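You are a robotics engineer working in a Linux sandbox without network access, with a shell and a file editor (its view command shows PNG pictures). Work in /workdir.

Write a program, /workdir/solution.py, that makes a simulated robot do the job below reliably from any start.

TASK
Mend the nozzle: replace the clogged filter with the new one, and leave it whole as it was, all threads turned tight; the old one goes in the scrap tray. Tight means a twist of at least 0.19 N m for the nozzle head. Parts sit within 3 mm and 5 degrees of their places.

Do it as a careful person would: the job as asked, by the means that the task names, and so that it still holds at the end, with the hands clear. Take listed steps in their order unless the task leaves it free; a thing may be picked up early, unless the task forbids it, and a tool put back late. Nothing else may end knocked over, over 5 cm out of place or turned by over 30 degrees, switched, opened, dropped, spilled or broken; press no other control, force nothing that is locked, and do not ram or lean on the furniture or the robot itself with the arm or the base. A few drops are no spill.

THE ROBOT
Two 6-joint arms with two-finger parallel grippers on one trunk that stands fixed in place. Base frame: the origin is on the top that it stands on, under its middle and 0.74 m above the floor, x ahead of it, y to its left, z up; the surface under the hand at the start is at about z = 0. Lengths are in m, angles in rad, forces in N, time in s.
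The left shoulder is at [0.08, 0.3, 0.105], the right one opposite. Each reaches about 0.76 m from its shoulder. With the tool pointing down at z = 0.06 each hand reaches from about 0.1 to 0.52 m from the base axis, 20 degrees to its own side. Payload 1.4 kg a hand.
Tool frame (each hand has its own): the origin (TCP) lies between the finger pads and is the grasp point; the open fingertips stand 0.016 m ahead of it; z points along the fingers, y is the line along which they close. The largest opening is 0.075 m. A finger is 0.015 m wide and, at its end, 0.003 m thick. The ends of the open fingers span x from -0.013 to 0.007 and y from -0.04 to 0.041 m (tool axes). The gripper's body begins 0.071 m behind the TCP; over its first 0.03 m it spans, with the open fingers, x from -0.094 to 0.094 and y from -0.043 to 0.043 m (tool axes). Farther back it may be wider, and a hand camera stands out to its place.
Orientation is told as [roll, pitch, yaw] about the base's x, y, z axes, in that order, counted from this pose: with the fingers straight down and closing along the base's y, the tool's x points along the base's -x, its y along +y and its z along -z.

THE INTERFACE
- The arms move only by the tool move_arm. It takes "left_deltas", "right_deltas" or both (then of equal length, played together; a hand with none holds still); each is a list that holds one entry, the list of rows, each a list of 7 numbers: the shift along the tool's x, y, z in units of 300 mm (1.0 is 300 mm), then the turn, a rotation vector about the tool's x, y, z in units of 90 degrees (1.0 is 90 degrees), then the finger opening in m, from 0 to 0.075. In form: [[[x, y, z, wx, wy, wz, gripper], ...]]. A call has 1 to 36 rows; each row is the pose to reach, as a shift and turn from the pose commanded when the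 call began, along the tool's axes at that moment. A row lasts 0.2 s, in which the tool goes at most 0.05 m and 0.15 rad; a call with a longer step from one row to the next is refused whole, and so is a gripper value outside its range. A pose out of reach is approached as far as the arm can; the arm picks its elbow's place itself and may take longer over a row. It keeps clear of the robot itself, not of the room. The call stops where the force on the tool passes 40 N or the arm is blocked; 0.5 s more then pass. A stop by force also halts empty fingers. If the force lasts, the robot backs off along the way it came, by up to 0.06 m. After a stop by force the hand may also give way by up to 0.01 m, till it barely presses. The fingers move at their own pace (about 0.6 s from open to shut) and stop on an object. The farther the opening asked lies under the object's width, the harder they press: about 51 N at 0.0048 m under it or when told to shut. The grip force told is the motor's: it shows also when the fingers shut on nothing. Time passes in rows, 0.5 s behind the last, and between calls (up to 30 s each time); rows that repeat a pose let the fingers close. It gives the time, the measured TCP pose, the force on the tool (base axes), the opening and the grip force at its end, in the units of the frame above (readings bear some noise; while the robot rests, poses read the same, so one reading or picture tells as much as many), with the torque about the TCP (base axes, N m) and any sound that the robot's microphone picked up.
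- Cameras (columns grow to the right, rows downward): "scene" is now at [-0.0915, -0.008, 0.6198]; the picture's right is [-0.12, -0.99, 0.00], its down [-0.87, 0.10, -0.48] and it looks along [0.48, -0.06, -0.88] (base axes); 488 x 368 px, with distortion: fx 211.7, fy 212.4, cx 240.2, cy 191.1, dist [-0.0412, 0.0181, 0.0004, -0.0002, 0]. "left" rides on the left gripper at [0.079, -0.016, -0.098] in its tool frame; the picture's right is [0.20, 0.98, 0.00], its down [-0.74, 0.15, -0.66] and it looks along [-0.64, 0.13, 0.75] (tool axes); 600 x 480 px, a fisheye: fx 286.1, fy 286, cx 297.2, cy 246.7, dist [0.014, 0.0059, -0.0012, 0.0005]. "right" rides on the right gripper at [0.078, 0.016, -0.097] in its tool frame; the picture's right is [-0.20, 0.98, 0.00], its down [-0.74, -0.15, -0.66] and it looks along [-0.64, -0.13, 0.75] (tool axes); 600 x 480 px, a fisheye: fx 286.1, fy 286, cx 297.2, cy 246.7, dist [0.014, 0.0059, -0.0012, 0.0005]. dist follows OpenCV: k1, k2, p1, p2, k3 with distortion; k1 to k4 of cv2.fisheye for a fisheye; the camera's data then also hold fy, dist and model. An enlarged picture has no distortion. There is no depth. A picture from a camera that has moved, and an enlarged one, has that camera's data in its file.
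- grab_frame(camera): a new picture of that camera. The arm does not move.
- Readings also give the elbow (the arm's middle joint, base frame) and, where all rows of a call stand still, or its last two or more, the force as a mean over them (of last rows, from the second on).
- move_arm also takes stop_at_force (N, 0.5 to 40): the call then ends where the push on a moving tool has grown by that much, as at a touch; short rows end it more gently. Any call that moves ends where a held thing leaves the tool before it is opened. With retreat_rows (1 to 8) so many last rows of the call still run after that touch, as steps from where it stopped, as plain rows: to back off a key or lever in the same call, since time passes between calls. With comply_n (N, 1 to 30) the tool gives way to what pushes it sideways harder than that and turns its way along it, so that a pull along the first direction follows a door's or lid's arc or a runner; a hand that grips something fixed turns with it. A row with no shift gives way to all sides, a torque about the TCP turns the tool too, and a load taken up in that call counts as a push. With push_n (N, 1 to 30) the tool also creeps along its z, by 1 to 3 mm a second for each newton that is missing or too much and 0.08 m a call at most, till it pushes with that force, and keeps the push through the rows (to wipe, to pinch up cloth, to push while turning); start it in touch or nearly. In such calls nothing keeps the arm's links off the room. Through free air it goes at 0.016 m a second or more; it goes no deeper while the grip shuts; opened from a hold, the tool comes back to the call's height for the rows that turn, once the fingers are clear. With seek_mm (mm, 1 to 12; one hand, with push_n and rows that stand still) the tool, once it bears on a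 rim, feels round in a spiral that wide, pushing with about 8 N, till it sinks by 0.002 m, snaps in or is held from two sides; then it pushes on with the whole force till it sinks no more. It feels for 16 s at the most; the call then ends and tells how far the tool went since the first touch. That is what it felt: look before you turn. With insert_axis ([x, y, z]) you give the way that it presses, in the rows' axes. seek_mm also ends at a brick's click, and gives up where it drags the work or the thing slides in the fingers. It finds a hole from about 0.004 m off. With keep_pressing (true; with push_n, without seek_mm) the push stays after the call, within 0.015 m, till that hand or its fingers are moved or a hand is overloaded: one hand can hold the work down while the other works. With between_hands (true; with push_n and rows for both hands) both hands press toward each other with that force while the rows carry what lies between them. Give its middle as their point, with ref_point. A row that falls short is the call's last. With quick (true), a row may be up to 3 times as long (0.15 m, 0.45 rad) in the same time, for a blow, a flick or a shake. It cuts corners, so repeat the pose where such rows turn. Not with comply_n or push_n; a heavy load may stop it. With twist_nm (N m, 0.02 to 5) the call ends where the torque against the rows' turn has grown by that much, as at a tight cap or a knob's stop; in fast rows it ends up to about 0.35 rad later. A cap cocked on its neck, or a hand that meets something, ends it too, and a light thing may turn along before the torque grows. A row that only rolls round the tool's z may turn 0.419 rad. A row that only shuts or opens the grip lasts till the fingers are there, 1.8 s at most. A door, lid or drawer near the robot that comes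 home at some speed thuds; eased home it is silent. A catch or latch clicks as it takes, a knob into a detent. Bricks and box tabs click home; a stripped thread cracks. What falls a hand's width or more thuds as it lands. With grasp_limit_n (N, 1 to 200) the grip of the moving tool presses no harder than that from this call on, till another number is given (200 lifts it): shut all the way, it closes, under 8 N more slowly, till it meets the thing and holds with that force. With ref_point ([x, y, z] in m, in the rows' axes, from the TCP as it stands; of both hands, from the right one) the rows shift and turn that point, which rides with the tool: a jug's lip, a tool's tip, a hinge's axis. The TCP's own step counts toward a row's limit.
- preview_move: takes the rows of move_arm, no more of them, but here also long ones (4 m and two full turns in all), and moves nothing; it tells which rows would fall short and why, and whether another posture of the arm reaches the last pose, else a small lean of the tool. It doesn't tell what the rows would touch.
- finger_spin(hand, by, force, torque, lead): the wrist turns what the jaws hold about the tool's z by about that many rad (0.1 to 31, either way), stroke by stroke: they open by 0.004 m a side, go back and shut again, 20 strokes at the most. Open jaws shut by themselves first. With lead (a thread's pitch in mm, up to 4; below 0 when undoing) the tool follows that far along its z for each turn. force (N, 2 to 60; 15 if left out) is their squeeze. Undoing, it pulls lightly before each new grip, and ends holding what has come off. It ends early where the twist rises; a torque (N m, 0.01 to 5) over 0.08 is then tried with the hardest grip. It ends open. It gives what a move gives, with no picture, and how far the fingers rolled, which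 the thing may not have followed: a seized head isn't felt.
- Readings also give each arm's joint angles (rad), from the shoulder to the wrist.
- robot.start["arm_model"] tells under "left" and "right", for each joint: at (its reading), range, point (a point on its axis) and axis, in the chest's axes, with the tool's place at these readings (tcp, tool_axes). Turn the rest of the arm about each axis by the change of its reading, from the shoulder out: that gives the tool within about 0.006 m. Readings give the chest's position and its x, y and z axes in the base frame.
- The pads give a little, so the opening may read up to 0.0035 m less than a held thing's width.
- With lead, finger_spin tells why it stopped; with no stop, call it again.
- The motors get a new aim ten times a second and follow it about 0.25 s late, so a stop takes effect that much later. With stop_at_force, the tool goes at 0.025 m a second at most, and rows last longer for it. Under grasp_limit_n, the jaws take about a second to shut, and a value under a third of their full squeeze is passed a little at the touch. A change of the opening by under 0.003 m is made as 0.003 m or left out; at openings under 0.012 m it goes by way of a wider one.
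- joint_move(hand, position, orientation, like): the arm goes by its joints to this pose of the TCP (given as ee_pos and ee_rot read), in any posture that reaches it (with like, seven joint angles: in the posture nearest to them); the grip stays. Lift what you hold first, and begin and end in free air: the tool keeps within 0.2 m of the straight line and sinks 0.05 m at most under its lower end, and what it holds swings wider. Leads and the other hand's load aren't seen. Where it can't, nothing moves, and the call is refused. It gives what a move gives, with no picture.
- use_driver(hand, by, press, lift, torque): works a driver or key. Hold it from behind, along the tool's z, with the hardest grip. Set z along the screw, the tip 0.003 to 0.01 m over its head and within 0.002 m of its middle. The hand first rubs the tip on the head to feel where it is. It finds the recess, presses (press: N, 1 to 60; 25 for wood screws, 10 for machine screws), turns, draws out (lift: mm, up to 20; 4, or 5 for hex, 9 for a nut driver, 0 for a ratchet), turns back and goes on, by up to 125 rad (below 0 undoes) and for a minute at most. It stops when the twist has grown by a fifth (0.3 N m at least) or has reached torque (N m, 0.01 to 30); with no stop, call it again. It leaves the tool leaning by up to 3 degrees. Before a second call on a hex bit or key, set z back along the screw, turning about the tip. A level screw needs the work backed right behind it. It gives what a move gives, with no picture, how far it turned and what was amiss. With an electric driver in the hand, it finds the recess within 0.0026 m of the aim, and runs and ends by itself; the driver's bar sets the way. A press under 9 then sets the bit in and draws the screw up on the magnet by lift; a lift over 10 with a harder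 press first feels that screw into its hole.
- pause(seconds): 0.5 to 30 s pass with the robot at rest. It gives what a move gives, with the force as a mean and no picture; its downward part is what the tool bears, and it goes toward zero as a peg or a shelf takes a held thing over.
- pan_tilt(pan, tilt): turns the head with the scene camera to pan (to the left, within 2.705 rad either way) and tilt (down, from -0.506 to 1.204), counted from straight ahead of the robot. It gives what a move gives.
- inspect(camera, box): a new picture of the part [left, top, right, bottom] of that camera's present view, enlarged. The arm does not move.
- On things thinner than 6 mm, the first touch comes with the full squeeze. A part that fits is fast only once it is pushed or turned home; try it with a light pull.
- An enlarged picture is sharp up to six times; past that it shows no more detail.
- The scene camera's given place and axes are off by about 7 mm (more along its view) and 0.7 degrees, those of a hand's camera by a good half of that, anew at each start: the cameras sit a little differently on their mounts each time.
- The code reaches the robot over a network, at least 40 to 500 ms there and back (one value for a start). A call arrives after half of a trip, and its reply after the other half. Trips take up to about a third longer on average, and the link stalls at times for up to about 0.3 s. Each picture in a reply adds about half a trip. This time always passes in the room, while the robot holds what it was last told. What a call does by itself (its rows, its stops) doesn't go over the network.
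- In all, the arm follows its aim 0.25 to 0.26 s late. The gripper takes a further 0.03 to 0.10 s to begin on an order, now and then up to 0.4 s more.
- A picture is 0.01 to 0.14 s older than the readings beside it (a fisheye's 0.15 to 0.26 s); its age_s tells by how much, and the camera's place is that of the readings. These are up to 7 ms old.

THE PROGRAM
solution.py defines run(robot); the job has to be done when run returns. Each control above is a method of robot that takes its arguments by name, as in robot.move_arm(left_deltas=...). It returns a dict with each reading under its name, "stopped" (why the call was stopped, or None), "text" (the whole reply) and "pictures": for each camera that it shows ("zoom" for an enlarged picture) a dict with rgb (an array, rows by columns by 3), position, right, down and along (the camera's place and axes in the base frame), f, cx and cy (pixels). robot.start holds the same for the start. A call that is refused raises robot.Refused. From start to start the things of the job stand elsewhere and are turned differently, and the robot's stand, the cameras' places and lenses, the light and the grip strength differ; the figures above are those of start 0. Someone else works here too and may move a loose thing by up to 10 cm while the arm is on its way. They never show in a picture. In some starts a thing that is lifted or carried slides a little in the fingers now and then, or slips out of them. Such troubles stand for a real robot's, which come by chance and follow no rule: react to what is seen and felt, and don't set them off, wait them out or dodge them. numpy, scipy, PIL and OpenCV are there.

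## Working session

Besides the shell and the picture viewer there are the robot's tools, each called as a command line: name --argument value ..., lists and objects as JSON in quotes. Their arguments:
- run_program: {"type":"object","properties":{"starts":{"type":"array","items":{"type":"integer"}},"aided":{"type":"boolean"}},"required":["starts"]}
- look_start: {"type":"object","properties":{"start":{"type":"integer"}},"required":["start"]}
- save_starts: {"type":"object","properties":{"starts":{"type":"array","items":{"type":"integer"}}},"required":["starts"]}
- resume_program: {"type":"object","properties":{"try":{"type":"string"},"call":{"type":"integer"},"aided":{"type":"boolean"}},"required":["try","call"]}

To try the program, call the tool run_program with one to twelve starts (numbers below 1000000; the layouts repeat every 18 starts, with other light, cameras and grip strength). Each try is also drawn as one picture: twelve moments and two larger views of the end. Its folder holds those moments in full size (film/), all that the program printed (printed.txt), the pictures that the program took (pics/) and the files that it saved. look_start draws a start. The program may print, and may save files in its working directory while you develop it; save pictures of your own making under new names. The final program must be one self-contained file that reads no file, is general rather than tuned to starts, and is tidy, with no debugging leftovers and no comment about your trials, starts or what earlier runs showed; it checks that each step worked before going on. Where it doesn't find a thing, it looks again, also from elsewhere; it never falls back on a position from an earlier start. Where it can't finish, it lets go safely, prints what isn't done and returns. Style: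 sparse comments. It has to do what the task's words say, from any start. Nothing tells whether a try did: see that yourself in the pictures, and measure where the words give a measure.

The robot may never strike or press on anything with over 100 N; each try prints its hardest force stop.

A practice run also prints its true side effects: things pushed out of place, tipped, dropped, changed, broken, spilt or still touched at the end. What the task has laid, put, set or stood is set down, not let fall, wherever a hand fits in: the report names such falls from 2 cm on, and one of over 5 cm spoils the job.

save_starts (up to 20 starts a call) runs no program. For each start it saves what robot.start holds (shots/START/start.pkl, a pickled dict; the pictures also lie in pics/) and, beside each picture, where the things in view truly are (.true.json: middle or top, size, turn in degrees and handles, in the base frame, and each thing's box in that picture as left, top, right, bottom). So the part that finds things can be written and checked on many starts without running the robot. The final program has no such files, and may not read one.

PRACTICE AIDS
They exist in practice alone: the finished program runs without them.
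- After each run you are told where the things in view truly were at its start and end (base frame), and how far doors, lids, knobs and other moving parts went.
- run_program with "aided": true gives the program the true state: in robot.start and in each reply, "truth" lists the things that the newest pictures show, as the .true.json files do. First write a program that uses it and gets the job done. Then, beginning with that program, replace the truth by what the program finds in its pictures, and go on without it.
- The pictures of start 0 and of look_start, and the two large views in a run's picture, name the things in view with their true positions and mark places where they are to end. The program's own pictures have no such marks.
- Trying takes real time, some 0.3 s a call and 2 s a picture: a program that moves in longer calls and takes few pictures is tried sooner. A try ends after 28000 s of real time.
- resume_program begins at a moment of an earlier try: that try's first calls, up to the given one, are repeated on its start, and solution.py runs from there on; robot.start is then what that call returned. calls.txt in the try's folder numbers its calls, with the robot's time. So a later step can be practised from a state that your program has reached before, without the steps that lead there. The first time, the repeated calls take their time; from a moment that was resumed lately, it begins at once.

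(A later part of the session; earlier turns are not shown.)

View /workdir/m1.png

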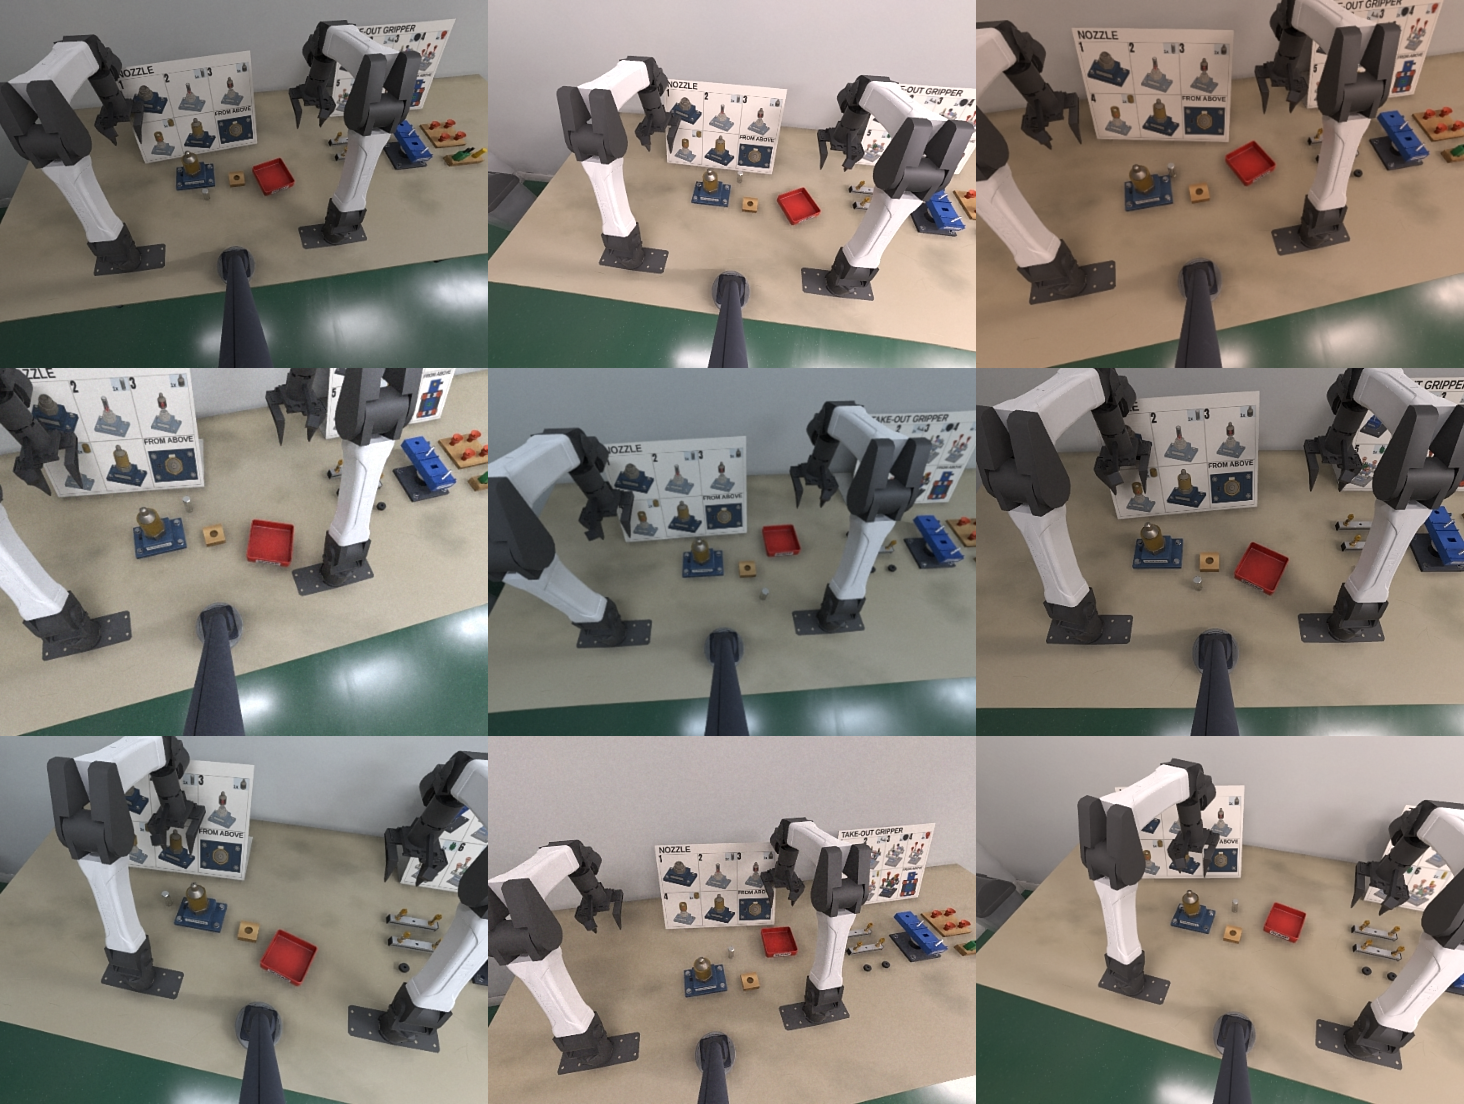

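```bash
cd /workdir; cat > solution.py <<'E'
def run(robot):
    for box in ([90,20,260,150],[100,30,180,90],[150,35,230,95],[190,35,270,95],[105,80,185,140],[150,85,230,145],[185,85,265,145],[140,155,220,215],[195,160,255,205],[240,130,320,190]):
        r=robot.inspect(camera='scene',box=box)
    print(r['text'])
    print({k:(v if k!='rgb' else v.shape) for k,v in r['pictures']['zoom'].items()})
E
```

```text
(no output)
```

run_program --starts '[2]' --aided true

```text
start 2: the program ran to its end; ended at 5 s after 10 calls; force stops 0; side effects: none; picture: runs/003_start2/film.png
truly, at the start (base frame, m): filter middle [0.313, 0.03, 0.025], turned 152.0 degrees; heater band middle [0.269, 0.105, 0.084], turned -90.0 degrees; nozzle head middle [0.265, 0.105, 0.107], turned -90.0 degrees; scrap tray top [0.302, -0.198, 0.004], turned -68.0 degrees; scrap tray middle [0.302, -0.198, 0.015], turned -68.0 degrees; cup rail middle [0.35, -0.47, 0.032], turned -90.0 degrees; cup rail middle [0.28, -0.47, 0.032], turned -90.0 degrees; thumb nut middle [0.21, -0.435, 0.008], turned -90.0 degrees; nozzle leaflet middle [0.54, 0.028, 0.133], turned -103.0 degrees; thumb nut middle [0.21, -0.505, 0.008], turned -90.0 degrees; filter block middle [0.235, -0.035, 0.009], turned -90.0 degrees; gripper leaflet middle [0.589, -0.665, 0.133], turned -90.0 degrees
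truly, at the end (base frame, m): filter middle [0.313, 0.03, 0.025], turned 152.0 degrees; heater band middle [0.269, 0.105, 0.084], turned -90.0 degrees; nozzle head middle [0.265, 0.105, 0.107], turned -90.0 degrees; scrap tray top [0.302, -0.198, 0.004], turned -68.0 degrees; scrap tray middle [0.302, -0.198, 0.015], turned -68.0 degrees; cup rail middle [0.35, -0.47, 0.032], turned -90.0 degrees; cup rail middle [0.28, -0.47, 0.032], turned -90.0 degrees; thumb nut middle [0.21, -0.435, 0.008], turned -90.0 degrees; nozzle leaflet middle [0.54, 0.028, 0.133], turned -103.0 degrees; thumb nut middle [0.21, -0.505, 0.008], turned -90.0 degrees; filter block middle [0.235, -0.035, 0.009], turned -90.0 degrees; gripper leaflet middle [0.589, -0.665, 0.133], turned -90.0 degrees
6.06 times; it has an f, cx and cy of its own
{'position': array([-0.0922, -0.0128,  0.6199]), 'right': array([-0.1849, -0.9827,  0.    ]), 'down': array([-0.8626,  0.1623, -0.4791]), 'along': array([ 0.4708, -0.0886, -0.8778]), 'f': 1512.2, 'cx': 0.9, 'cy': 375.3, 'age_s': 0.045, 'rgb': (372, 488, 3)}
```

```bash
cd /workdir; ls -R runs/003_start2 | head -80; cat runs/003_start2/calls.txt; cat runs/003_start2/pics/001*.json
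cat > mont.py <<'E'
import cv2,numpy as np,sys
out=sys.argv[1]; cols=int(sys.argv[2]); fs=sys.argv[3:]
ims=[cv2.imread(f) for f in fs]
H=max(i.shape[0] for i in ims);W=max(i.shape[1] for i in ims)
rows=(len(ims)+cols-1)//cols
M=np.zeros((rows*H,cols*W,3),np.uint8)
for k,i in enumerate(ims):
    i=i.copy()
    cv2.putText(i,'/'.join(fs[k].split('/')[-3:]).replace('/pics',''),(3,12),0,0.45,(0,255,255),1)
    M[k//cols*H:k//cols*H+i.shape[0],k%cols*W:k%cols*W+i.shape[1]]=i
cv2.imwrite(out,M)
E
python3 mont.py m1.png 3 runs/003_start2/pics/*zoom*.png
```

```text
runs/003_start2:
calls.txt
film
film.png
pics
printed.txt
solution.py

runs/003_start2/film:
00_0s.png
01_0s.png
02_0s.png
03_0s.png
04_0s.png
05_0s.png
06_5s.png
07_5s.png
08_5s.png
09_5s.png
10_5s.png
11_5s.png

runs/003_start2/pics:
000_left.json
000_left.png
000_right.json
000_right.png
000_scene.json
000_scene.png
001_zoom.json
001_zoom.png
002_zoom.json
002_zoom.png
003_zoom.json
003_zoom.png
004_zoom.json
004_zoom.png
005_zoom.json
005_zoom.png
006_zoom.json
006_zoom.png
007_zoom.json
007_zoom.png
008_zoom.json
008_zoom.png
009_zoom.json
009_zoom.png
010_zoom.json
010_zoom.png
1 0.2 s inspect
2 0.7 s inspect
3 1.1 s inspect
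4 1.6 s inspect
5 2.1 s inspect
6 2.6 s inspect
7 3.1 s inspect
8 3.6 s inspect
9 4.0 s inspect
10 4.5 s inspect
{"position": [-0.0922, -0.0128, 0.6199], "right": [-0.1849, -0.9827, 0.0], "down": [-0.8626, 0.1623, -0.4791], "along": [0.4708, -0.0886, -0.8778], "f": 696.1, "cx": 430.0, "cy": 486.9, "age_s": 0.04}
```

View /workdir/m1.png

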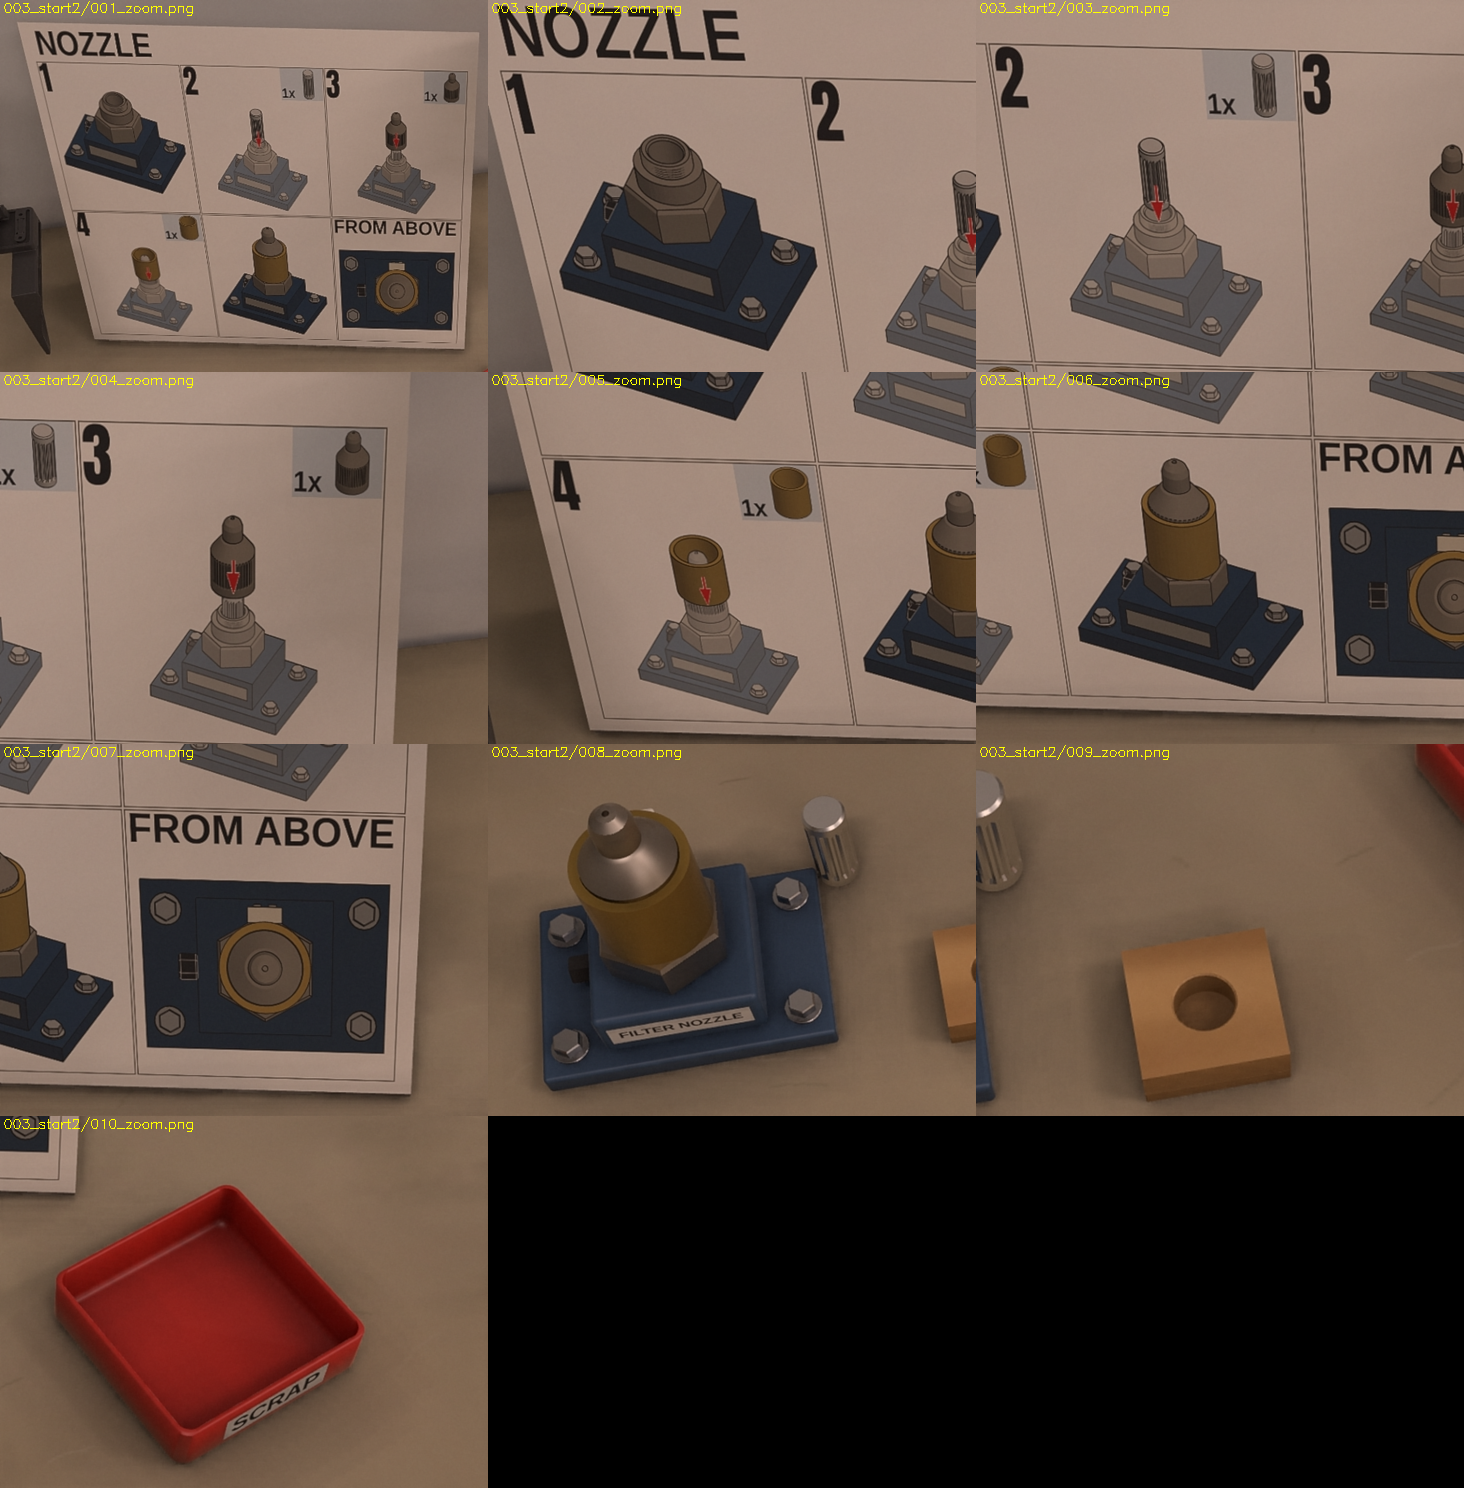

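```bash
mkdir -p /workdir/dev; cd /workdir; cat > dev/base0.py <<'E'
import numpy as np, pickle, time
from scipy.spatial.transform import Rotation as Rot
R0=np.diag([-1.,1.,-1.])
def rpy(a): return Rot.from_euler('xyz',a).as_matrix()@R0
class B:
    def __init__(s,robot):
        s.r=robot; s.last=robot.start; s.log=[]
        s.cmd={h:s.pose(h) for h in('left','right')}
        s.g={'left':.075,'right':.075}
    def pose(s,h): return np.array(s.last[h+'_ee_pos']),rpy(s.last[h+'_ee_rot'])
    def call(s,name,**k):
        t=time.time()
        r=getattr(s.r,name)(**k)
        if 'left_ee_pos' in r: s.last=r
        s.log.append((name,k,{a:(b if a!='pictures' else {c:{e:f for e,f in d.items() if e!='rgb'} for c,d in b.items()}) for a,b in r.items()}))
        return r
    def show(s,h,tag=''):
        l=s.last
        print(len(s.log),tag,'t',l['t'],l[h+'_ee_pos'],l[h+'_ee_rot'],'F',l[h+'_ft_force'],'T',l[h+'_wrist_torque'],'g',l[h+'_grip_width'],l[h+'_finger_force'],'q',l[h+'_joint angles'],l['stopped'])
    def go(s,h,p,R,g=None,step=.03,hold=1,**k):
        p0,Ra=s.cmd[h]
        if g is not None: s.g[h]=g
        d=Ra.T@(np.array(p)-p0); w=Rot.from_matrix(Ra.T@R).as_rotvec()
        n=int(max(1,np.ceil(np.linalg.norm(d)/step),np.ceil(np.linalg.norm(w)/.12)))
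        rows=[[*(d*f/.3),*(w*f/(np.pi/2)),s.g[h]] for f in list(np.arange(1,n+1)/n)+[1]*hold]
        r=s.call('move_arm',**{h+'_deltas':[[[float(x) for x in row] for row in rows]]},**k)
        s.cmd[h]=(np.array(p,float),R) if not r['stopped'] else s.pose(h)
        s.show(h,f'cmd {np.round(p,4)}')
        return r
    def save(s): pickle.dump(s.log,open('log.pkl','wb'))
def truth(r,name): return [t for t in r['truth'] if t['name']==name and 'centre' in t][0]
E
cat > dev/e1.py <<'E'
def run(robot):
    b=B(robot)
    print(type(robot.start['truth']), str(robot.start['truth'])[:300])
    N=np.array(truth(robot.start,'nozzle head')['centre']); 
    p,R=b.pose('left')
    r=b.go('left',[0.30,0.28,0.165],rpy([0,-0.1,0]))
    print(r['text']); print(r.keys(), r['pictures'].keys())
    r=b.go('left',[N[0]-0.03,N[1],0.17],rpy([0,-0.1,0]))
    print(r['text'])
    b.call('grab_frame',camera='left')
    r=b.call('inspect',camera='left',box=[180,20,420,260])
    print(r['text'], r['truth'])
    r=b.call('inspect',camera='left',box=[150,150,450,390])
    r=b.go('left',[N[0],N[1],0.165],rpy([0,0,0]))
    r=b.call('inspect',camera='left',box=[180,20,420,260])
    r=b.go('left',[N[0],N[1],0.13],rpy([0,0,0]))
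    r=b.call('inspect',camera='left',box=[180,20,420,260])
    b.call('grab_frame',camera='scene')
    b.call('inspect',camera='scene',box=[100,80,260,215])
    b.save()
E
cat dev/base0.py dev/e1.py > solution.py
```

```text
(no output)
```

run_program --starts '[2]' --aided true

```text
start 2: the program ran to its end; ended at 11 s after 11 calls; force stops 0; side effects: none; picture: runs/004_start2/film.png
truly, at the start (base frame, m): filter middle [0.313, 0.03, 0.025], turned 152.0 degrees; heater band middle [0.269, 0.105, 0.084], turned -90.0 degrees; nozzle head middle [0.265, 0.105, 0.107], turned -90.0 degrees; scrap tray top [0.302, -0.198, 0.004], turned -68.0 degrees; scrap tray middle [0.302, -0.198, 0.015], turned -68.0 degrees; cup rail middle [0.35, -0.47, 0.032], turned -90.0 degrees; cup rail middle [0.28, -0.47, 0.032], turned -90.0 degrees; thumb nut middle [0.21, -0.435, 0.008], turned -90.0 degrees; nozzle leaflet middle [0.54, 0.028, 0.133], turned -103.0 degrees; thumb nut middle [0.21, -0.505, 0.008], turned -90.0 degrees; filter block middle [0.235, -0.035, 0.009], turned -90.0 degrees; gripper leaflet middle [0.589, -0.665, 0.133], turned -90.0 degrees
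truly, at the end (base frame, m): filter middle [0.313, 0.03, 0.025], turned 152.0 degrees; heater band middle [0.269, 0.105, 0.084], turned -90.0 degrees; nozzle head middle [0.265, 0.105, 0.107], turned -90.0 degrees; scrap tray top [0.302, -0.198, 0.004], turned -68.0 degrees; scrap tray middle [0.302, -0.198, 0.015], turned -68.0 degrees; filter block middle [0.235, -0.035, 0.009], turned -90.0 degrees; cup rail middle [0.35, -0.47, 0.032], turned -90.0 degrees; cup rail middle [0.28, -0.47, 0.032], turned -90.0 degrees; thumb nut middle [0.21, -0.435, 0.008], turned -90.0 degrees; nozzle leaflet middle [0.54, 0.028, 0.133], turned -103.0 degrees; thumb nut middle [0.21, -0.505, 0.008], turned -90.0 degrees; gripper leaflet middle [0.589, -0.665, 0.133], turned -90.0 degrees
_rot: [0.012, 0.022, 0.021]
right_ft_force: [-1.0, 0.7, -0.6]
right_wrist_torque: [0.0, 0.01, 0.03]
right_grip_width: 0.075
right_finger_force: 0.1
right_joint angles: [0.01, 0.456, 0.0, 1.285, 1.422, 1.559, -0.01]
right_elbow: [0.1959, -0.2989, 0.3419]
left joints allow a turn about the tool's z of: [2.967, -1.222]
chest position: [-0.0, 0.0, 0.1049]
chest axes: [[1.0, 0.0, 0.0], [0.0, 1.0, 0.0], [0.0, 0.0, 1.0]]
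head pan, tilt: [-0.187, 1.072]
1.84 times; it has an f, cx and cy of its own [{'name': 'filter', 'centre': [0.313, 0.03, 0.025], 'size': [0.02, 0.02, 0.05], 'yaw': 152.0, 'tilt': 0, 'foot_top_z': [0.0, 0.05]}, {'name': 'heater band', 'centre': [0.269, 0.105, 0.084], 'size': [0.049, 0.056, 0.044], 'yaw': -90.0, 'tilt': 0, 'foot_top_z': [0.062, 0.106]}, {'name': 'nozzle head', 'centre': [0.265, 0.105, 0.107], 'size': [0.04, 0.04, 0.066], 'yaw': -90.0, 'tilt': 0, 'foot_top_z': [0.074, 0.14]}, {'name': 'scrap tray', 'top': [0.302, -0.198, 0.004], 'size': [0.104, 0.104], 'yaw': -68.0}, {'name': 'scrap tray', 'centre': [0.302, -0.198, 0.015], 'size': [0.11, 0.11, 0.03], 'yaw': -68.0, 'tilt': 0, 'foot_top_z': [0.0, 0.03]}, {'name': 'cup rail', 'centre': [0.35, -0.47, 0.032], 'size': [0.13, 0.02, 0.063], 'yaw': -90.0, 'tilt': 0, 'foot_top_z': [0.0, 0.063]}, {'name': 'filter block', 'centre': [0.235, -0.035, 0.009], 'size': [0.05, 0.05, 0.018], 'yaw': -90.0, 'tilt': 0, 'foot_top_z': [0.0, 0.018]}, {'name': 'cup rail', 'centre': [0.28, -0.47, 0.032], 'size': [0.13, 0.02, 0.063], 'yaw': -90.0, 'tilt': 0, 'foot_top_z': [0.0, 0.063]}, {'name': 'thumb nut', 'centre': [0.21, -0.435, 0.008], 'size': [0.024, 0.024, 0.015], 'yaw': -90.0, 'tilt': 0, 'foot_top_z': [0.0, 0.015]}, {'name': 'thumb nut', 'centre': [0.21, -0.505, 0.008], 'size': [0.024, 0.024, 0.015], 'yaw': -90.0, 'tilt': 0, 'foot_top_z': [0.0, 0.015]}, {'name': 'nozzle leaflet', 'centre': [0.54, 0.028, 0.133], 'size': [0.42, 0.193, 0.265], 'yaw': -103.0, 'tilt': 0, 'foot_top_z': [0.0, 0.265]}, {'name': 'gripper leaflet', 'centre': [0.589, -0.665, 0.133], 'size': [0.42, 0.193, 0.265], 'yaw': -90.0, 'tilt': 0, 'foot_top_z': [0.0, 0.265]}]
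6 cmd [0.265 0.105 0.165] t 7.2 [0.2653, 0.106, 0.1662] [0.003, -0.01, 0.004] F [-0.9, -1.0, 0.7] T [0.03, -0.02, 0.05] g 0.075 0.0 q [0.667, 0.173, 0.0, 1.471, 1.491, 1.581, 0.67] None
8 cmd [0.265 0.105 0.13 ] t 9.1 [0.2655, 0.1055, 0.1326] [0.01, -0.001, 0.004] F [0.9, -2.2, 1.8] T [0.08, 0.03, 0.03] g 0.075 0.1 q [0.667, 0.173, 0.0, 1.607, 1.367, 1.581, 0.67] None
```

```bash
cd /workdir; ls runs/004_start2 runs/004_start2/pics | tr '\n' ' '; cut -c1-250 runs/004_start2/printed.txt | grep -v '^right' | head -36; python3 mont.py m1.png 3 $(ls runs/004_start2/pics/*.png | grep -v 000_ | head -9)
```

```text
runs/004_start2: calls.txt film film.png log.pkl pics printed.txt solution.py  runs/004_start2/pics: 000_left.json 000_left.png 000_right.json 000_right.png 000_scene.json 000_scene.png 003_left.json 003_left.png 004_zoom.json 004_zoom.png 005_zoom.json 005_zoom.png 008_zoom.json 008_zoom.png 010_zoom.json 010_zoom.png 011_scene.json 011_scene.png 012_zoom.json 012_zoom.png <class 'list'> [{'name': 'filter', 'centre': [0.313, 0.03, 0.025], 'size': [0.02, 0.02, 0.05], 'yaw': 152.0, 'tilt': 0, 'foot_top_z': [0.0, 0.05]}, {'name': 'heater band', 'centre': [0.269, 0.105, 0.084], 'size': [0.049, 0.056, 0.044], 'yaw': -90.0, 
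1 cmd [0.3   0.28  0.165] t 1.7 [0.3032, 0.2788, 0.1668] [-0.009, -0.105, -0.003] F [3.8, 0.7, 1.6] T [-0.05, -0.05, -0.08] g 0.075 0.1 q [0.073, -0.024, 0.0, 1.67, 1.389, 1.569, 0.07] None
t: 1.7
left_ee_pos: [0.3032, 0.2788, 0.1668]
left_ee_rot: [-0.009, -0.105, -0.003]
left_ft_force: [3.8, 0.7, 1.6]
left_wrist_torque: [-0.05, -0.05, -0.08]
left_grip_width: 0.075
left_finger_force: 0.1
left_joint angles: [0.073, -0.024, 0.0, 1.67, 1.389, 1.569, 0.07]
left_elbow: [0.074, 0.2991, 0.369]
left joints allow a turn about the tool's z of: [2.269, -2.094]
chest position: [-0.0, 0.0, 0.1049]
chest axes: [[1.0, 0.0, 0.0], [0.0, 1.0, 0.0], [0.0, 0.0, 1.0]]
head pan, tilt: [-0.187, 1.072]
dict_keys(['stopped', 'text', 't', 'left_ee_pos', 'left_ee_rot', 'left_ft_force', 'left_wrist_torque', 'left_grip_width', 'left_finger_force', 'left_joint angles', 'left_elbow', 'right_ee_pos', 'right_ee_rot', 'right_ft_force', 'right_wrist_torque', 
2 cmd [0.235 0.105 0.17 ] t 4.1 [0.2336, 0.1053, 0.1717] [-0.012, -0.102, -0.003] F [-2.5, 3.5, -3.0] T [-0.07, -0.01, -0.09] g 0.075 0.1 q [0.764, 0.016, 0.0, 1.609, 1.435, 1.63, 0.757] None
t: 4.1
left_ee_pos: [0.2336, 0.1053, 0.1717]
left_ee_rot: [-0.012, -0.102, -0.003]
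left_ft_force: [-2.5, 3.5, -3.0]
left_wrist_torque: [-0.07, -0.01, -0.09]
left_grip_width: 0.075
left_finger_force: 0.1
left_joint angles: [0.764, 0.016, 0.0, 1.609, 1.435, 1.63, 0.757]
left_elbow: [0.0781, 0.283, 0.3691]
left joints allow a turn about the tool's z of: [2.967, -1.222]
chest position: [-0.0, 0.0, 0.1049]
chest axes: [[1.0, 0.0, 0.0], [0.0, 1.0, 0.0], [0.0, 0.0, 1.0]]
head pan, tilt: [-0.187, 1.072]
1.84 times; it has an f, cx and cy of its own [{'name': 'filter', 'centre': [0.313, 0.03, 0.025], 'size': [0.02, 0.02, 0.05], 'yaw': 152.0, 'tilt': 0, 'foot_top_z': [0.0, 0.05]}, {'name': 'heater band', 'centre': [0.269, 0.105, 0.084], 'size': [0.049
6 cmd [0.265 0.105 0.165] t 7.2 [0.2653, 0.106, 0.1662] [0.003, -0.01, 0.004] F [-0.9, -1.0, 0.7] T [0.03, -0.02, 0.05] g 0.075 0.0 q [0.667, 0.173, 0.0, 1.471, 1.491, 1.581, 0.67] None
8 cmd [0.265 0.105 0.13 ] t 9.1 [0.2655, 0.1055, 0.1326] [0.01, -0.001, 0.004] F [0.9, -2.2, 1.8] T [0.08, 0.03, 0.03] g 0.075 0.1 q [0.667, 0.173, 0.0, 1.607, 1.367, 1.581, 0.67] None
```

View /workdir/m1.png

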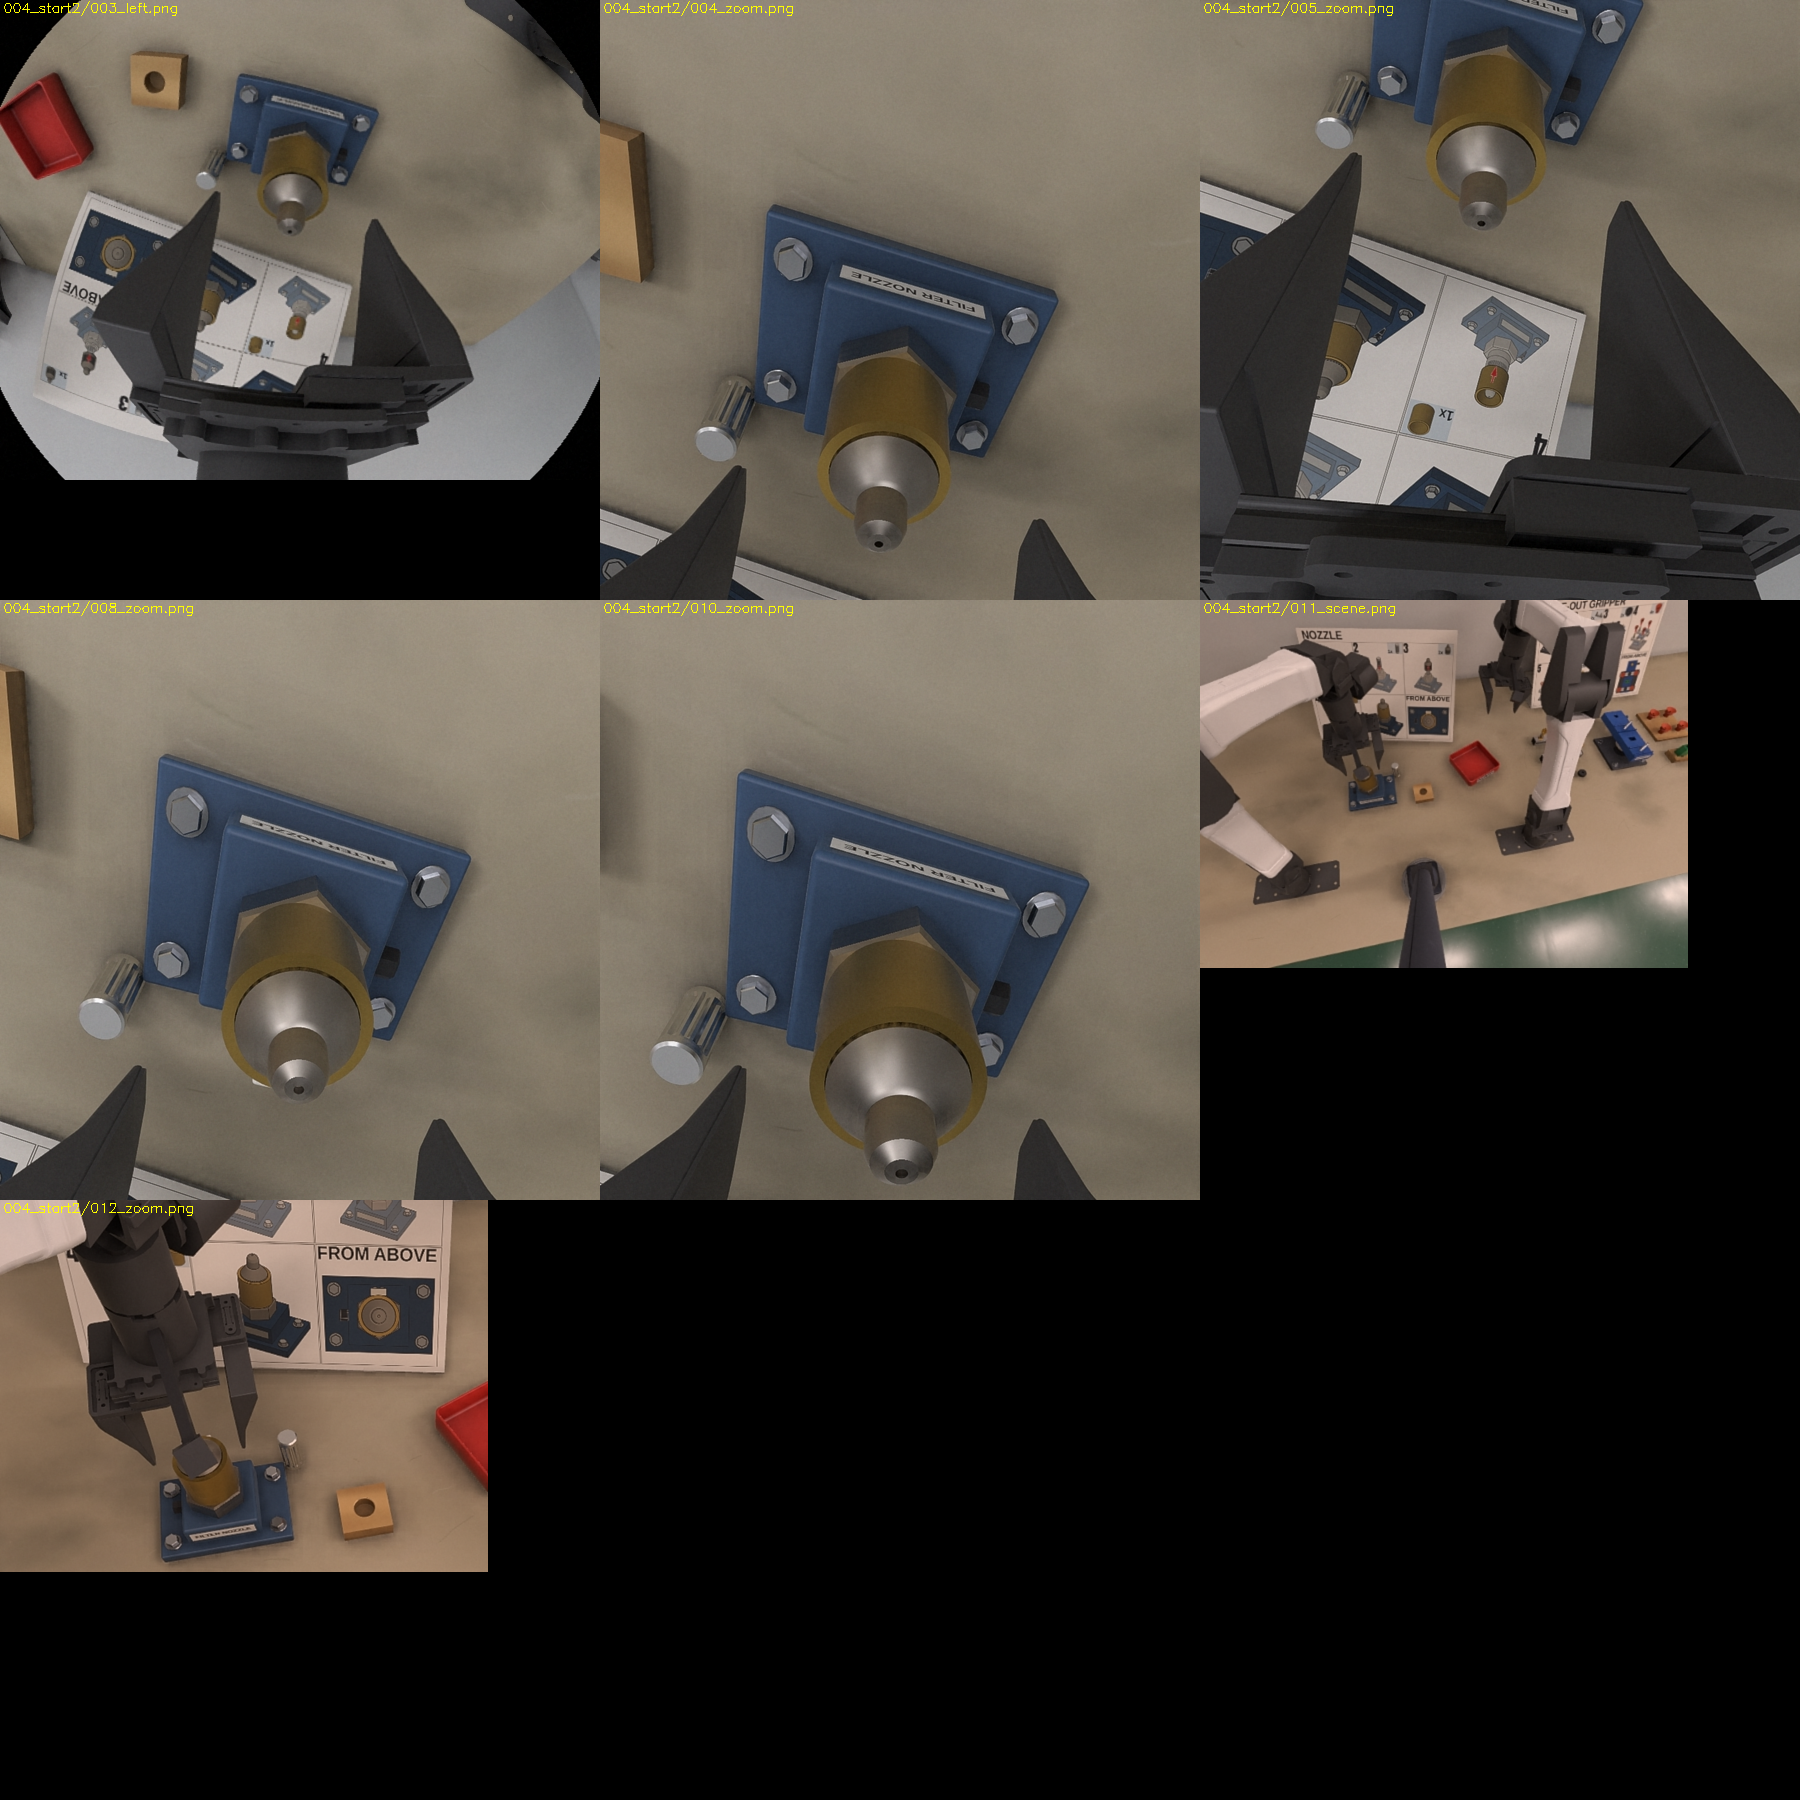

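```bash
cd /workdir; cat > dev/util.py <<'E'
import cv2,json,numpy as np,pickle
def load(path):
    d=json.load(open(path[:-4]+'.json'))
    d={k:(np.array(v) if isinstance(v,list) else v) for k,v in d.items()}
    d['rgb']=cv2.imread(path)[:,:,::-1].copy()
    return d
def proj(p,X):
    Y=(np.atleast_2d(X)-p['position'])@np.array([p['right'],p['down'],p['along']]).T
    return np.c_[p['f']*Y[:,0]/Y[:,2]+p['cx'],p['f']*Y[:,1]/Y[:,2]+p['cy']]
def circ(c,r,z,n=60):
    a=np.linspace(0,2*np.pi,n); return np.c_[c[0]+r*np.cos(a),c[1]+r*np.sin(a),z+0*a]
def draw(im,uv,col=(0,255,0),closed=False):
    cv2.polylines(im,[np.round(uv*16).astype(np.int32)],closed,col,1,cv2.LINE_AA,4)
def tile(ims,cols,out,w=None):
    if w: ims=[cv2.resize(i,(w,int(i.shape[0]*w/i.shape[1])),interpolation=cv2.INTER_AREA) for i in ims]
    H=max(i.shape[0] for i in ims);W=max(i.shape[1] for i in ims)
    rows=(len(ims)+cols-1)//cols
    M=np.zeros((rows*H,cols*W,3),np.uint8)
    for k,i in enumerate(ims): M[k//cols*H:k//cols*H+i.shape[0],k%cols*W:k%cols*W+i.shape[1]]=i
    cv2.imwrite(out,M[:,:,::-1])
E
cat > mont.py <<'E'
import sys; sys.path.insert(0,'/workdir/dev')
from util import *
out=sys.argv[1]; cols=int(sys.argv[2]); w=int(sys.argv[3]); fs=sys.argv[4:]
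ims=[]
for f in fs:
    i=cv2.imread(f)[:,:,::-1].copy(); i=cv2.resize(i,(w,int(i.shape[0]*w/i.shape[1])),interpolation=cv2.INTER_AREA)
    cv2.putText(i,'/'.join(f.split('/')[-3:]).replace('/pics','')[:-4],(3,12),0,0.4,(255,255,0),1); ims.append(i)
tile(ims,cols,out)
E
cat > /tmp/a.py <<'E'
import sys; sys.path.insert(0,'/workdir/dev')
from util import *
N=(0.265,0.105); ims=[]
for f in ['004_start2/pics/004_zoom','004_start2/pics/010_zoom','003_start2/pics/008_zoom']:
    p=load('runs/'+f+'.png'); im=p['rgb']; print({k:v for k,v in p.items() if k!='rgb'})
    for r,z in((.0245,.106),(.0245,.062),(.002,.14)): draw(im,proj(p,circ(N,r,z)))
    draw(im,proj(p,np.array([[-.04,-.06,.01],[.04,-.06,.01],[.04,.06,.01],[-.04,.06,.01]])+[*N,0]),closed=True)
    draw(im,proj(p,circ((0.313,0.03),.01,.05)))
    ims.append(im)
tile(ims,3,'m1.png',500)
E
python3 /tmp/a.py
```

```text
{'position': array([0.146 , 0.0909, 0.2626]), 'right': array([-0.1951,  0.9803, -0.0328]), 'down': array([0.6696, 0.1575, 0.7259]), 'along': array([ 0.7166,  0.1197, -0.687 ]), 'f': 525.6, 'cx': 291.7, 'cy': 571.2, 'age_s': 0.217}
{'position': array([0.187 , 0.0883, 0.2315]), 'right': array([-0.2055,  0.9786,  0.0102]), 'down': array([0.736 , 0.1477, 0.6606]), 'along': array([ 0.645 ,  0.1432, -0.7507]), 'f': 525.6, 'cx': 291.7, 'cy': 571.2, 'age_s': 0.191}
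{'position': array([-0.0922, -0.0128,  0.6199]), 'right': array([-0.1849, -0.9827,  0.    ]), 'down': array([-0.8626,  0.1623, -0.4791]), 'along': array([ 0.4708, -0.0886, -0.8778]), 'f': 1509.0, 'cx': 610.1, 'cy': 223.2, 'age_s': 0.045}
```

View /workdir/m1.png

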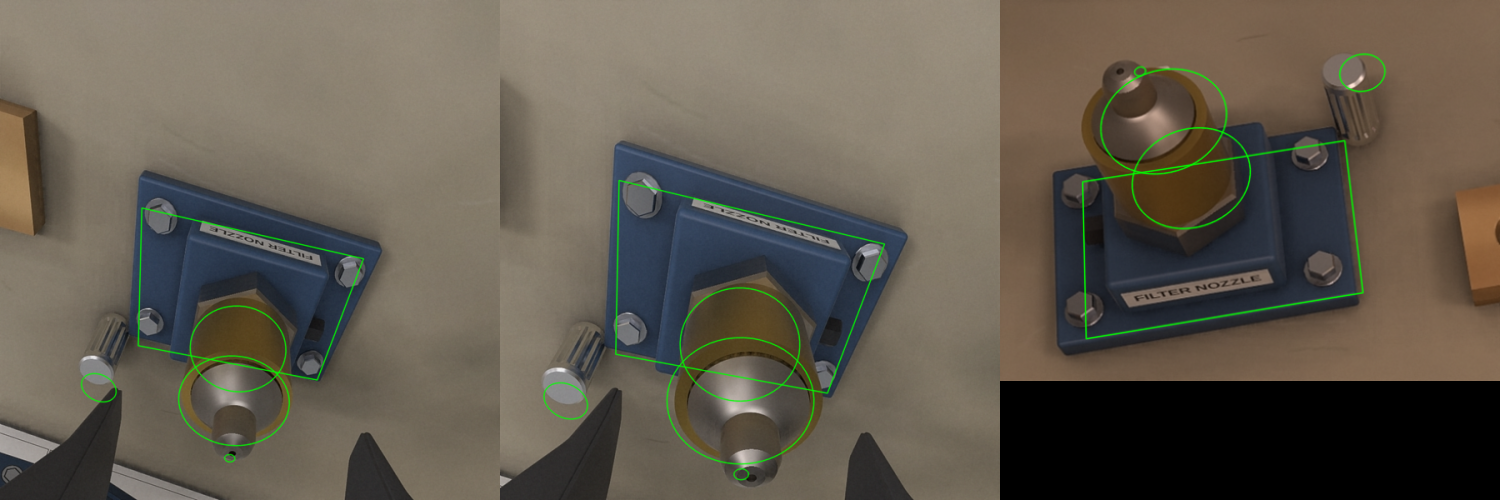

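```bash
cd /workdir; cat > dev/e2.py <<'E'
def run(robot):
    b=B(robot); h='left'
    N=np.array(truth(robot.start,'nozzle head')['centre']); x,y=N[0]+.001,N[1]+.002
    D=rpy([0,0,0])
    def snap(box=[150,0,450,300]): 
        r=b.call('inspect',camera='left',box=box); print('   snap',len(b.log),[(t['name'],t['centre'],t['yaw'],t['tilt']) for t in r['truth'] if t['name'] in('heater band','nozzle head','clogged filter')])
    def scene(): b.call('inspect',camera='scene',box=[130,140,230,215])
    b.go(h,[0.30,0.28,0.165],D)
    b.go(h,[x,y,0.17],D)
    snap()
    b.go(h,[x,y,0.085],D,step=.015); snap([130,20,470,360])
    b.go(h,[x,y,0.085],D,g=0,hold=4,grasp_limit_n=30); snap([130,20,470,360])
    b.go(h,[x,y,0.11],D,step=.005)
    b.go(h,[x,y,0.14],D,step=.01); snap([130,20,470,360])
    b.go(h,[x,y,0.175],D,step=.01); snap([130,20,470,360])
    b.go(h,[x,y+.2,0.175],D); scene()
    b.go(h,[x,y+.2,0.05],D)
    r=b.go(h,[x,y+.2,0.01],D,step=.005,stop_at_force=8); snap([130,20,470,360])
    p,R=b.cmd[h]
    b.go(h,p,R,g=.075,hold=3)
    b.go(h,[x,y+.2,0.17],D); snap()
    b.go(h,[x,y,0.17],D); snap()
    b.go(h,[x,y,0.10],D,step=.015,g=.06); snap([130,20,470,360])
    r=b.call('finger_spin',hand=h,by=-31,force=40,lead=-2); print(r['text']); snap([130,20,470,360])
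    b.save()
E
cat dev/base0.py dev/e2.py > solution.py
```

```text
(no output)
```

run_program --starts '[2]' --aided true

```text
start 2: the program ran to its end; ended at 76 s after 26 calls; force stops 0; side effects: nozzle head is still touched; picture: runs/005_start2/film.png
truly, at the start (base frame, m): filter middle [0.313, 0.03, 0.025], turned 152.0 degrees; heater band middle [0.269, 0.105, 0.084], turned -90.0 degrees; nozzle head middle [0.265, 0.105, 0.107], turned -90.0 degrees; scrap tray top [0.302, -0.198, 0.004], turned -68.0 degrees; scrap tray middle [0.302, -0.198, 0.015], turned -68.0 degrees; cup rail middle [0.35, -0.47, 0.032], turned -90.0 degrees; cup rail middle [0.28, -0.47, 0.032], turned -90.0 degrees; thumb nut middle [0.21, -0.435, 0.008], turned -90.0 degrees; nozzle leaflet middle [0.54, 0.028, 0.133], turned -103.0 degrees; thumb nut middle [0.21, -0.505, 0.008], turned -90.0 degrees; filter block middle [0.235, -0.035, 0.009], turned -90.0 degrees; gripper leaflet middle [0.589, -0.665, 0.133], turned -90.0 degrees
truly, at the end (base frame, m): filter middle [0.313, 0.03, 0.025], turned 152.0 degrees; heater band middle [0.268, 0.308, 0.022], turned -90.0 degrees; nozzle head middle [0.265, 0.105, 0.107], turned -39.0 degrees; scrap tray top [0.302, -0.198, 0.004], turned -68.0 degrees; filter block middle [0.235, -0.035, 0.009], turned -90.0 degrees; scrap tray middle [0.302, -0.198, 0.015], turned -68.0 degrees; cup rail middle [0.35, -0.47, 0.032], turned -90.0 degrees; cup rail middle [0.28, -0.47, 0.032], turned -90.0 degrees; thumb nut middle [0.21, -0.435, 0.008], turned -90.0 degrees; nozzle leaflet middle [0.54, 0.028, 0.133], turned -103.0 degrees; thumb nut middle [0.21, -0.505, 0.008], turned -90.0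 degrees; gripper leaflet middle [0.589, -0.665, 0.133], turned -90.0 degrees
None
16 cmd [0.266 0.307 0.01 ] t 24.7 [0.2661, 0.3076, 0.0259] [0.007, -0.002, 0.004] F [1.2, 0.6, 0.9] T [0.02, 0.11, 0.0] g 0.0484 26.3 q [-0.026, -0.003, 0.0, 2.234, 0.909, 1.578, -0.023] stopped in row 8 (left hand): the force on the tool changed by as much as was asked; the commanded pose now lies on the row's line, as far along as the tool got
   snap 17 [('heater band', [0.269, 0.308, 0.022], -90.0, 1), ('nozzle head', [0.265, 0.105, 0.107], -90.0, 0)]
18 cmd [0.2661 0.3076 0.0259] t 27.0 [0.2659, 0.3076, 0.026] [0.004, -0.002, 0.004] F [0.1, -0.8, 0.3] T [0.04, -0.01, 0.05] g 0.075 0.0 q [-0.028, -0.003, 0.0, 2.232, 0.909, 1.574, -0.024] None
19 cmd [0.266 0.307 0.17 ] t 29.0 [0.2663, 0.3071, 0.1646] [0.0, 0.005, -0.004] F [-0.7, 0.6, -3.4] T [0.07, -0.03, 0.01] g 0.075 0.1 q [-0.028, -0.068, 0.0, 1.735, 1.48, 1.571, -0.031] None
   snap 20 [('heater band', [0.268, 0.308, 0.022], -90.0, 0), ('nozzle head', [0.265, 0.105, 0.107], -90.0, 0)]
21 cmd [0.266 0.107 0.17 ] t 31.9 [0.2658, 0.1092, 0.1718] [-0.016, -0.007, -0.01] F [-2.9, 2.9, -3.7] T [-0.04, -0.07, -0.04] g 0.075 0.1 q [0.649, 0.164, 0.0, 1.459, 1.503, 1.562, 0.639] None
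   snap 22 [('heater band', [0.268, 0.308, 0.022], -90.0, 0), ('nozzle head', [0.265, 0.105, 0.107], -90.0, 0)]
23 cmd [0.266 0.107 0.1  ] t 34.5 [0.2646, 0.1079, 0.1025] [-0.007, 0.005, -0.005] F [2.5, -1.2, 1.6] T [0.03, 0.07, 0.03] g 0.06 0.1 q [0.654, 0.162, 0.0, 1.738, 1.239, 1.562, 0.649] None
   snap 24 [('heater band', [0.268, 0.308, 0.022], -90.0, 0), ('nozzle head', [0.265, 0.105, 0.107], -90.0, 0)]
t: 75.5
left_ee_pos: [0.2628, 0.1079, 0.0999]
left_ee_rot: [0.023, 0.014, 1.421]
left_ft_force: [1.3, -1.1, 0.2]
left_wrist_torque: [0.0, -0.05, -0.18]
left_grip_width: 0.0396
left_finger_force: 36.3
left_joint angles: [0.602, -0.038, 0.0, 1.967, 1.229, 1.55, 2.023]
left_elbow: [0.0679, 0.295, 0.3689]
right_ee_pos: [0.3985, -0.2952, 0.1205]
right_ee_rot: [0.012, 0.021, 0.021]
right_ft_force: [-0.6, -0.2, 0.5]
right_wrist_torque: [-0.02, 0.01, -0.04]
right_grip_width: 0.075
right_finger_force: 0.1
right_joint angles: [0.01, 0.456, 0.0, 1.285, 1.422, 1.559, -0.01]
right_elbow: [0.1961, -0.299, 0.3419]
chest position: [-0.0, 0.0, 0.1049]
chest axes: [[1.0, 0.0, 0.0], [0.0, 1.0, 0.0], [0.0, 0.0, 1.0]]
head pan, tilt: [-0.187, 1.072]
fingers rolled: -1.117
strokes: 5
stopped: the arm has no room for the strokes
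   snap 26 [('heater band', [0.268, 0.308, 0.022], -90.0, 0), ('nozzle head', [0.265, 0.105, 0.107], -39.0, 0)]
```

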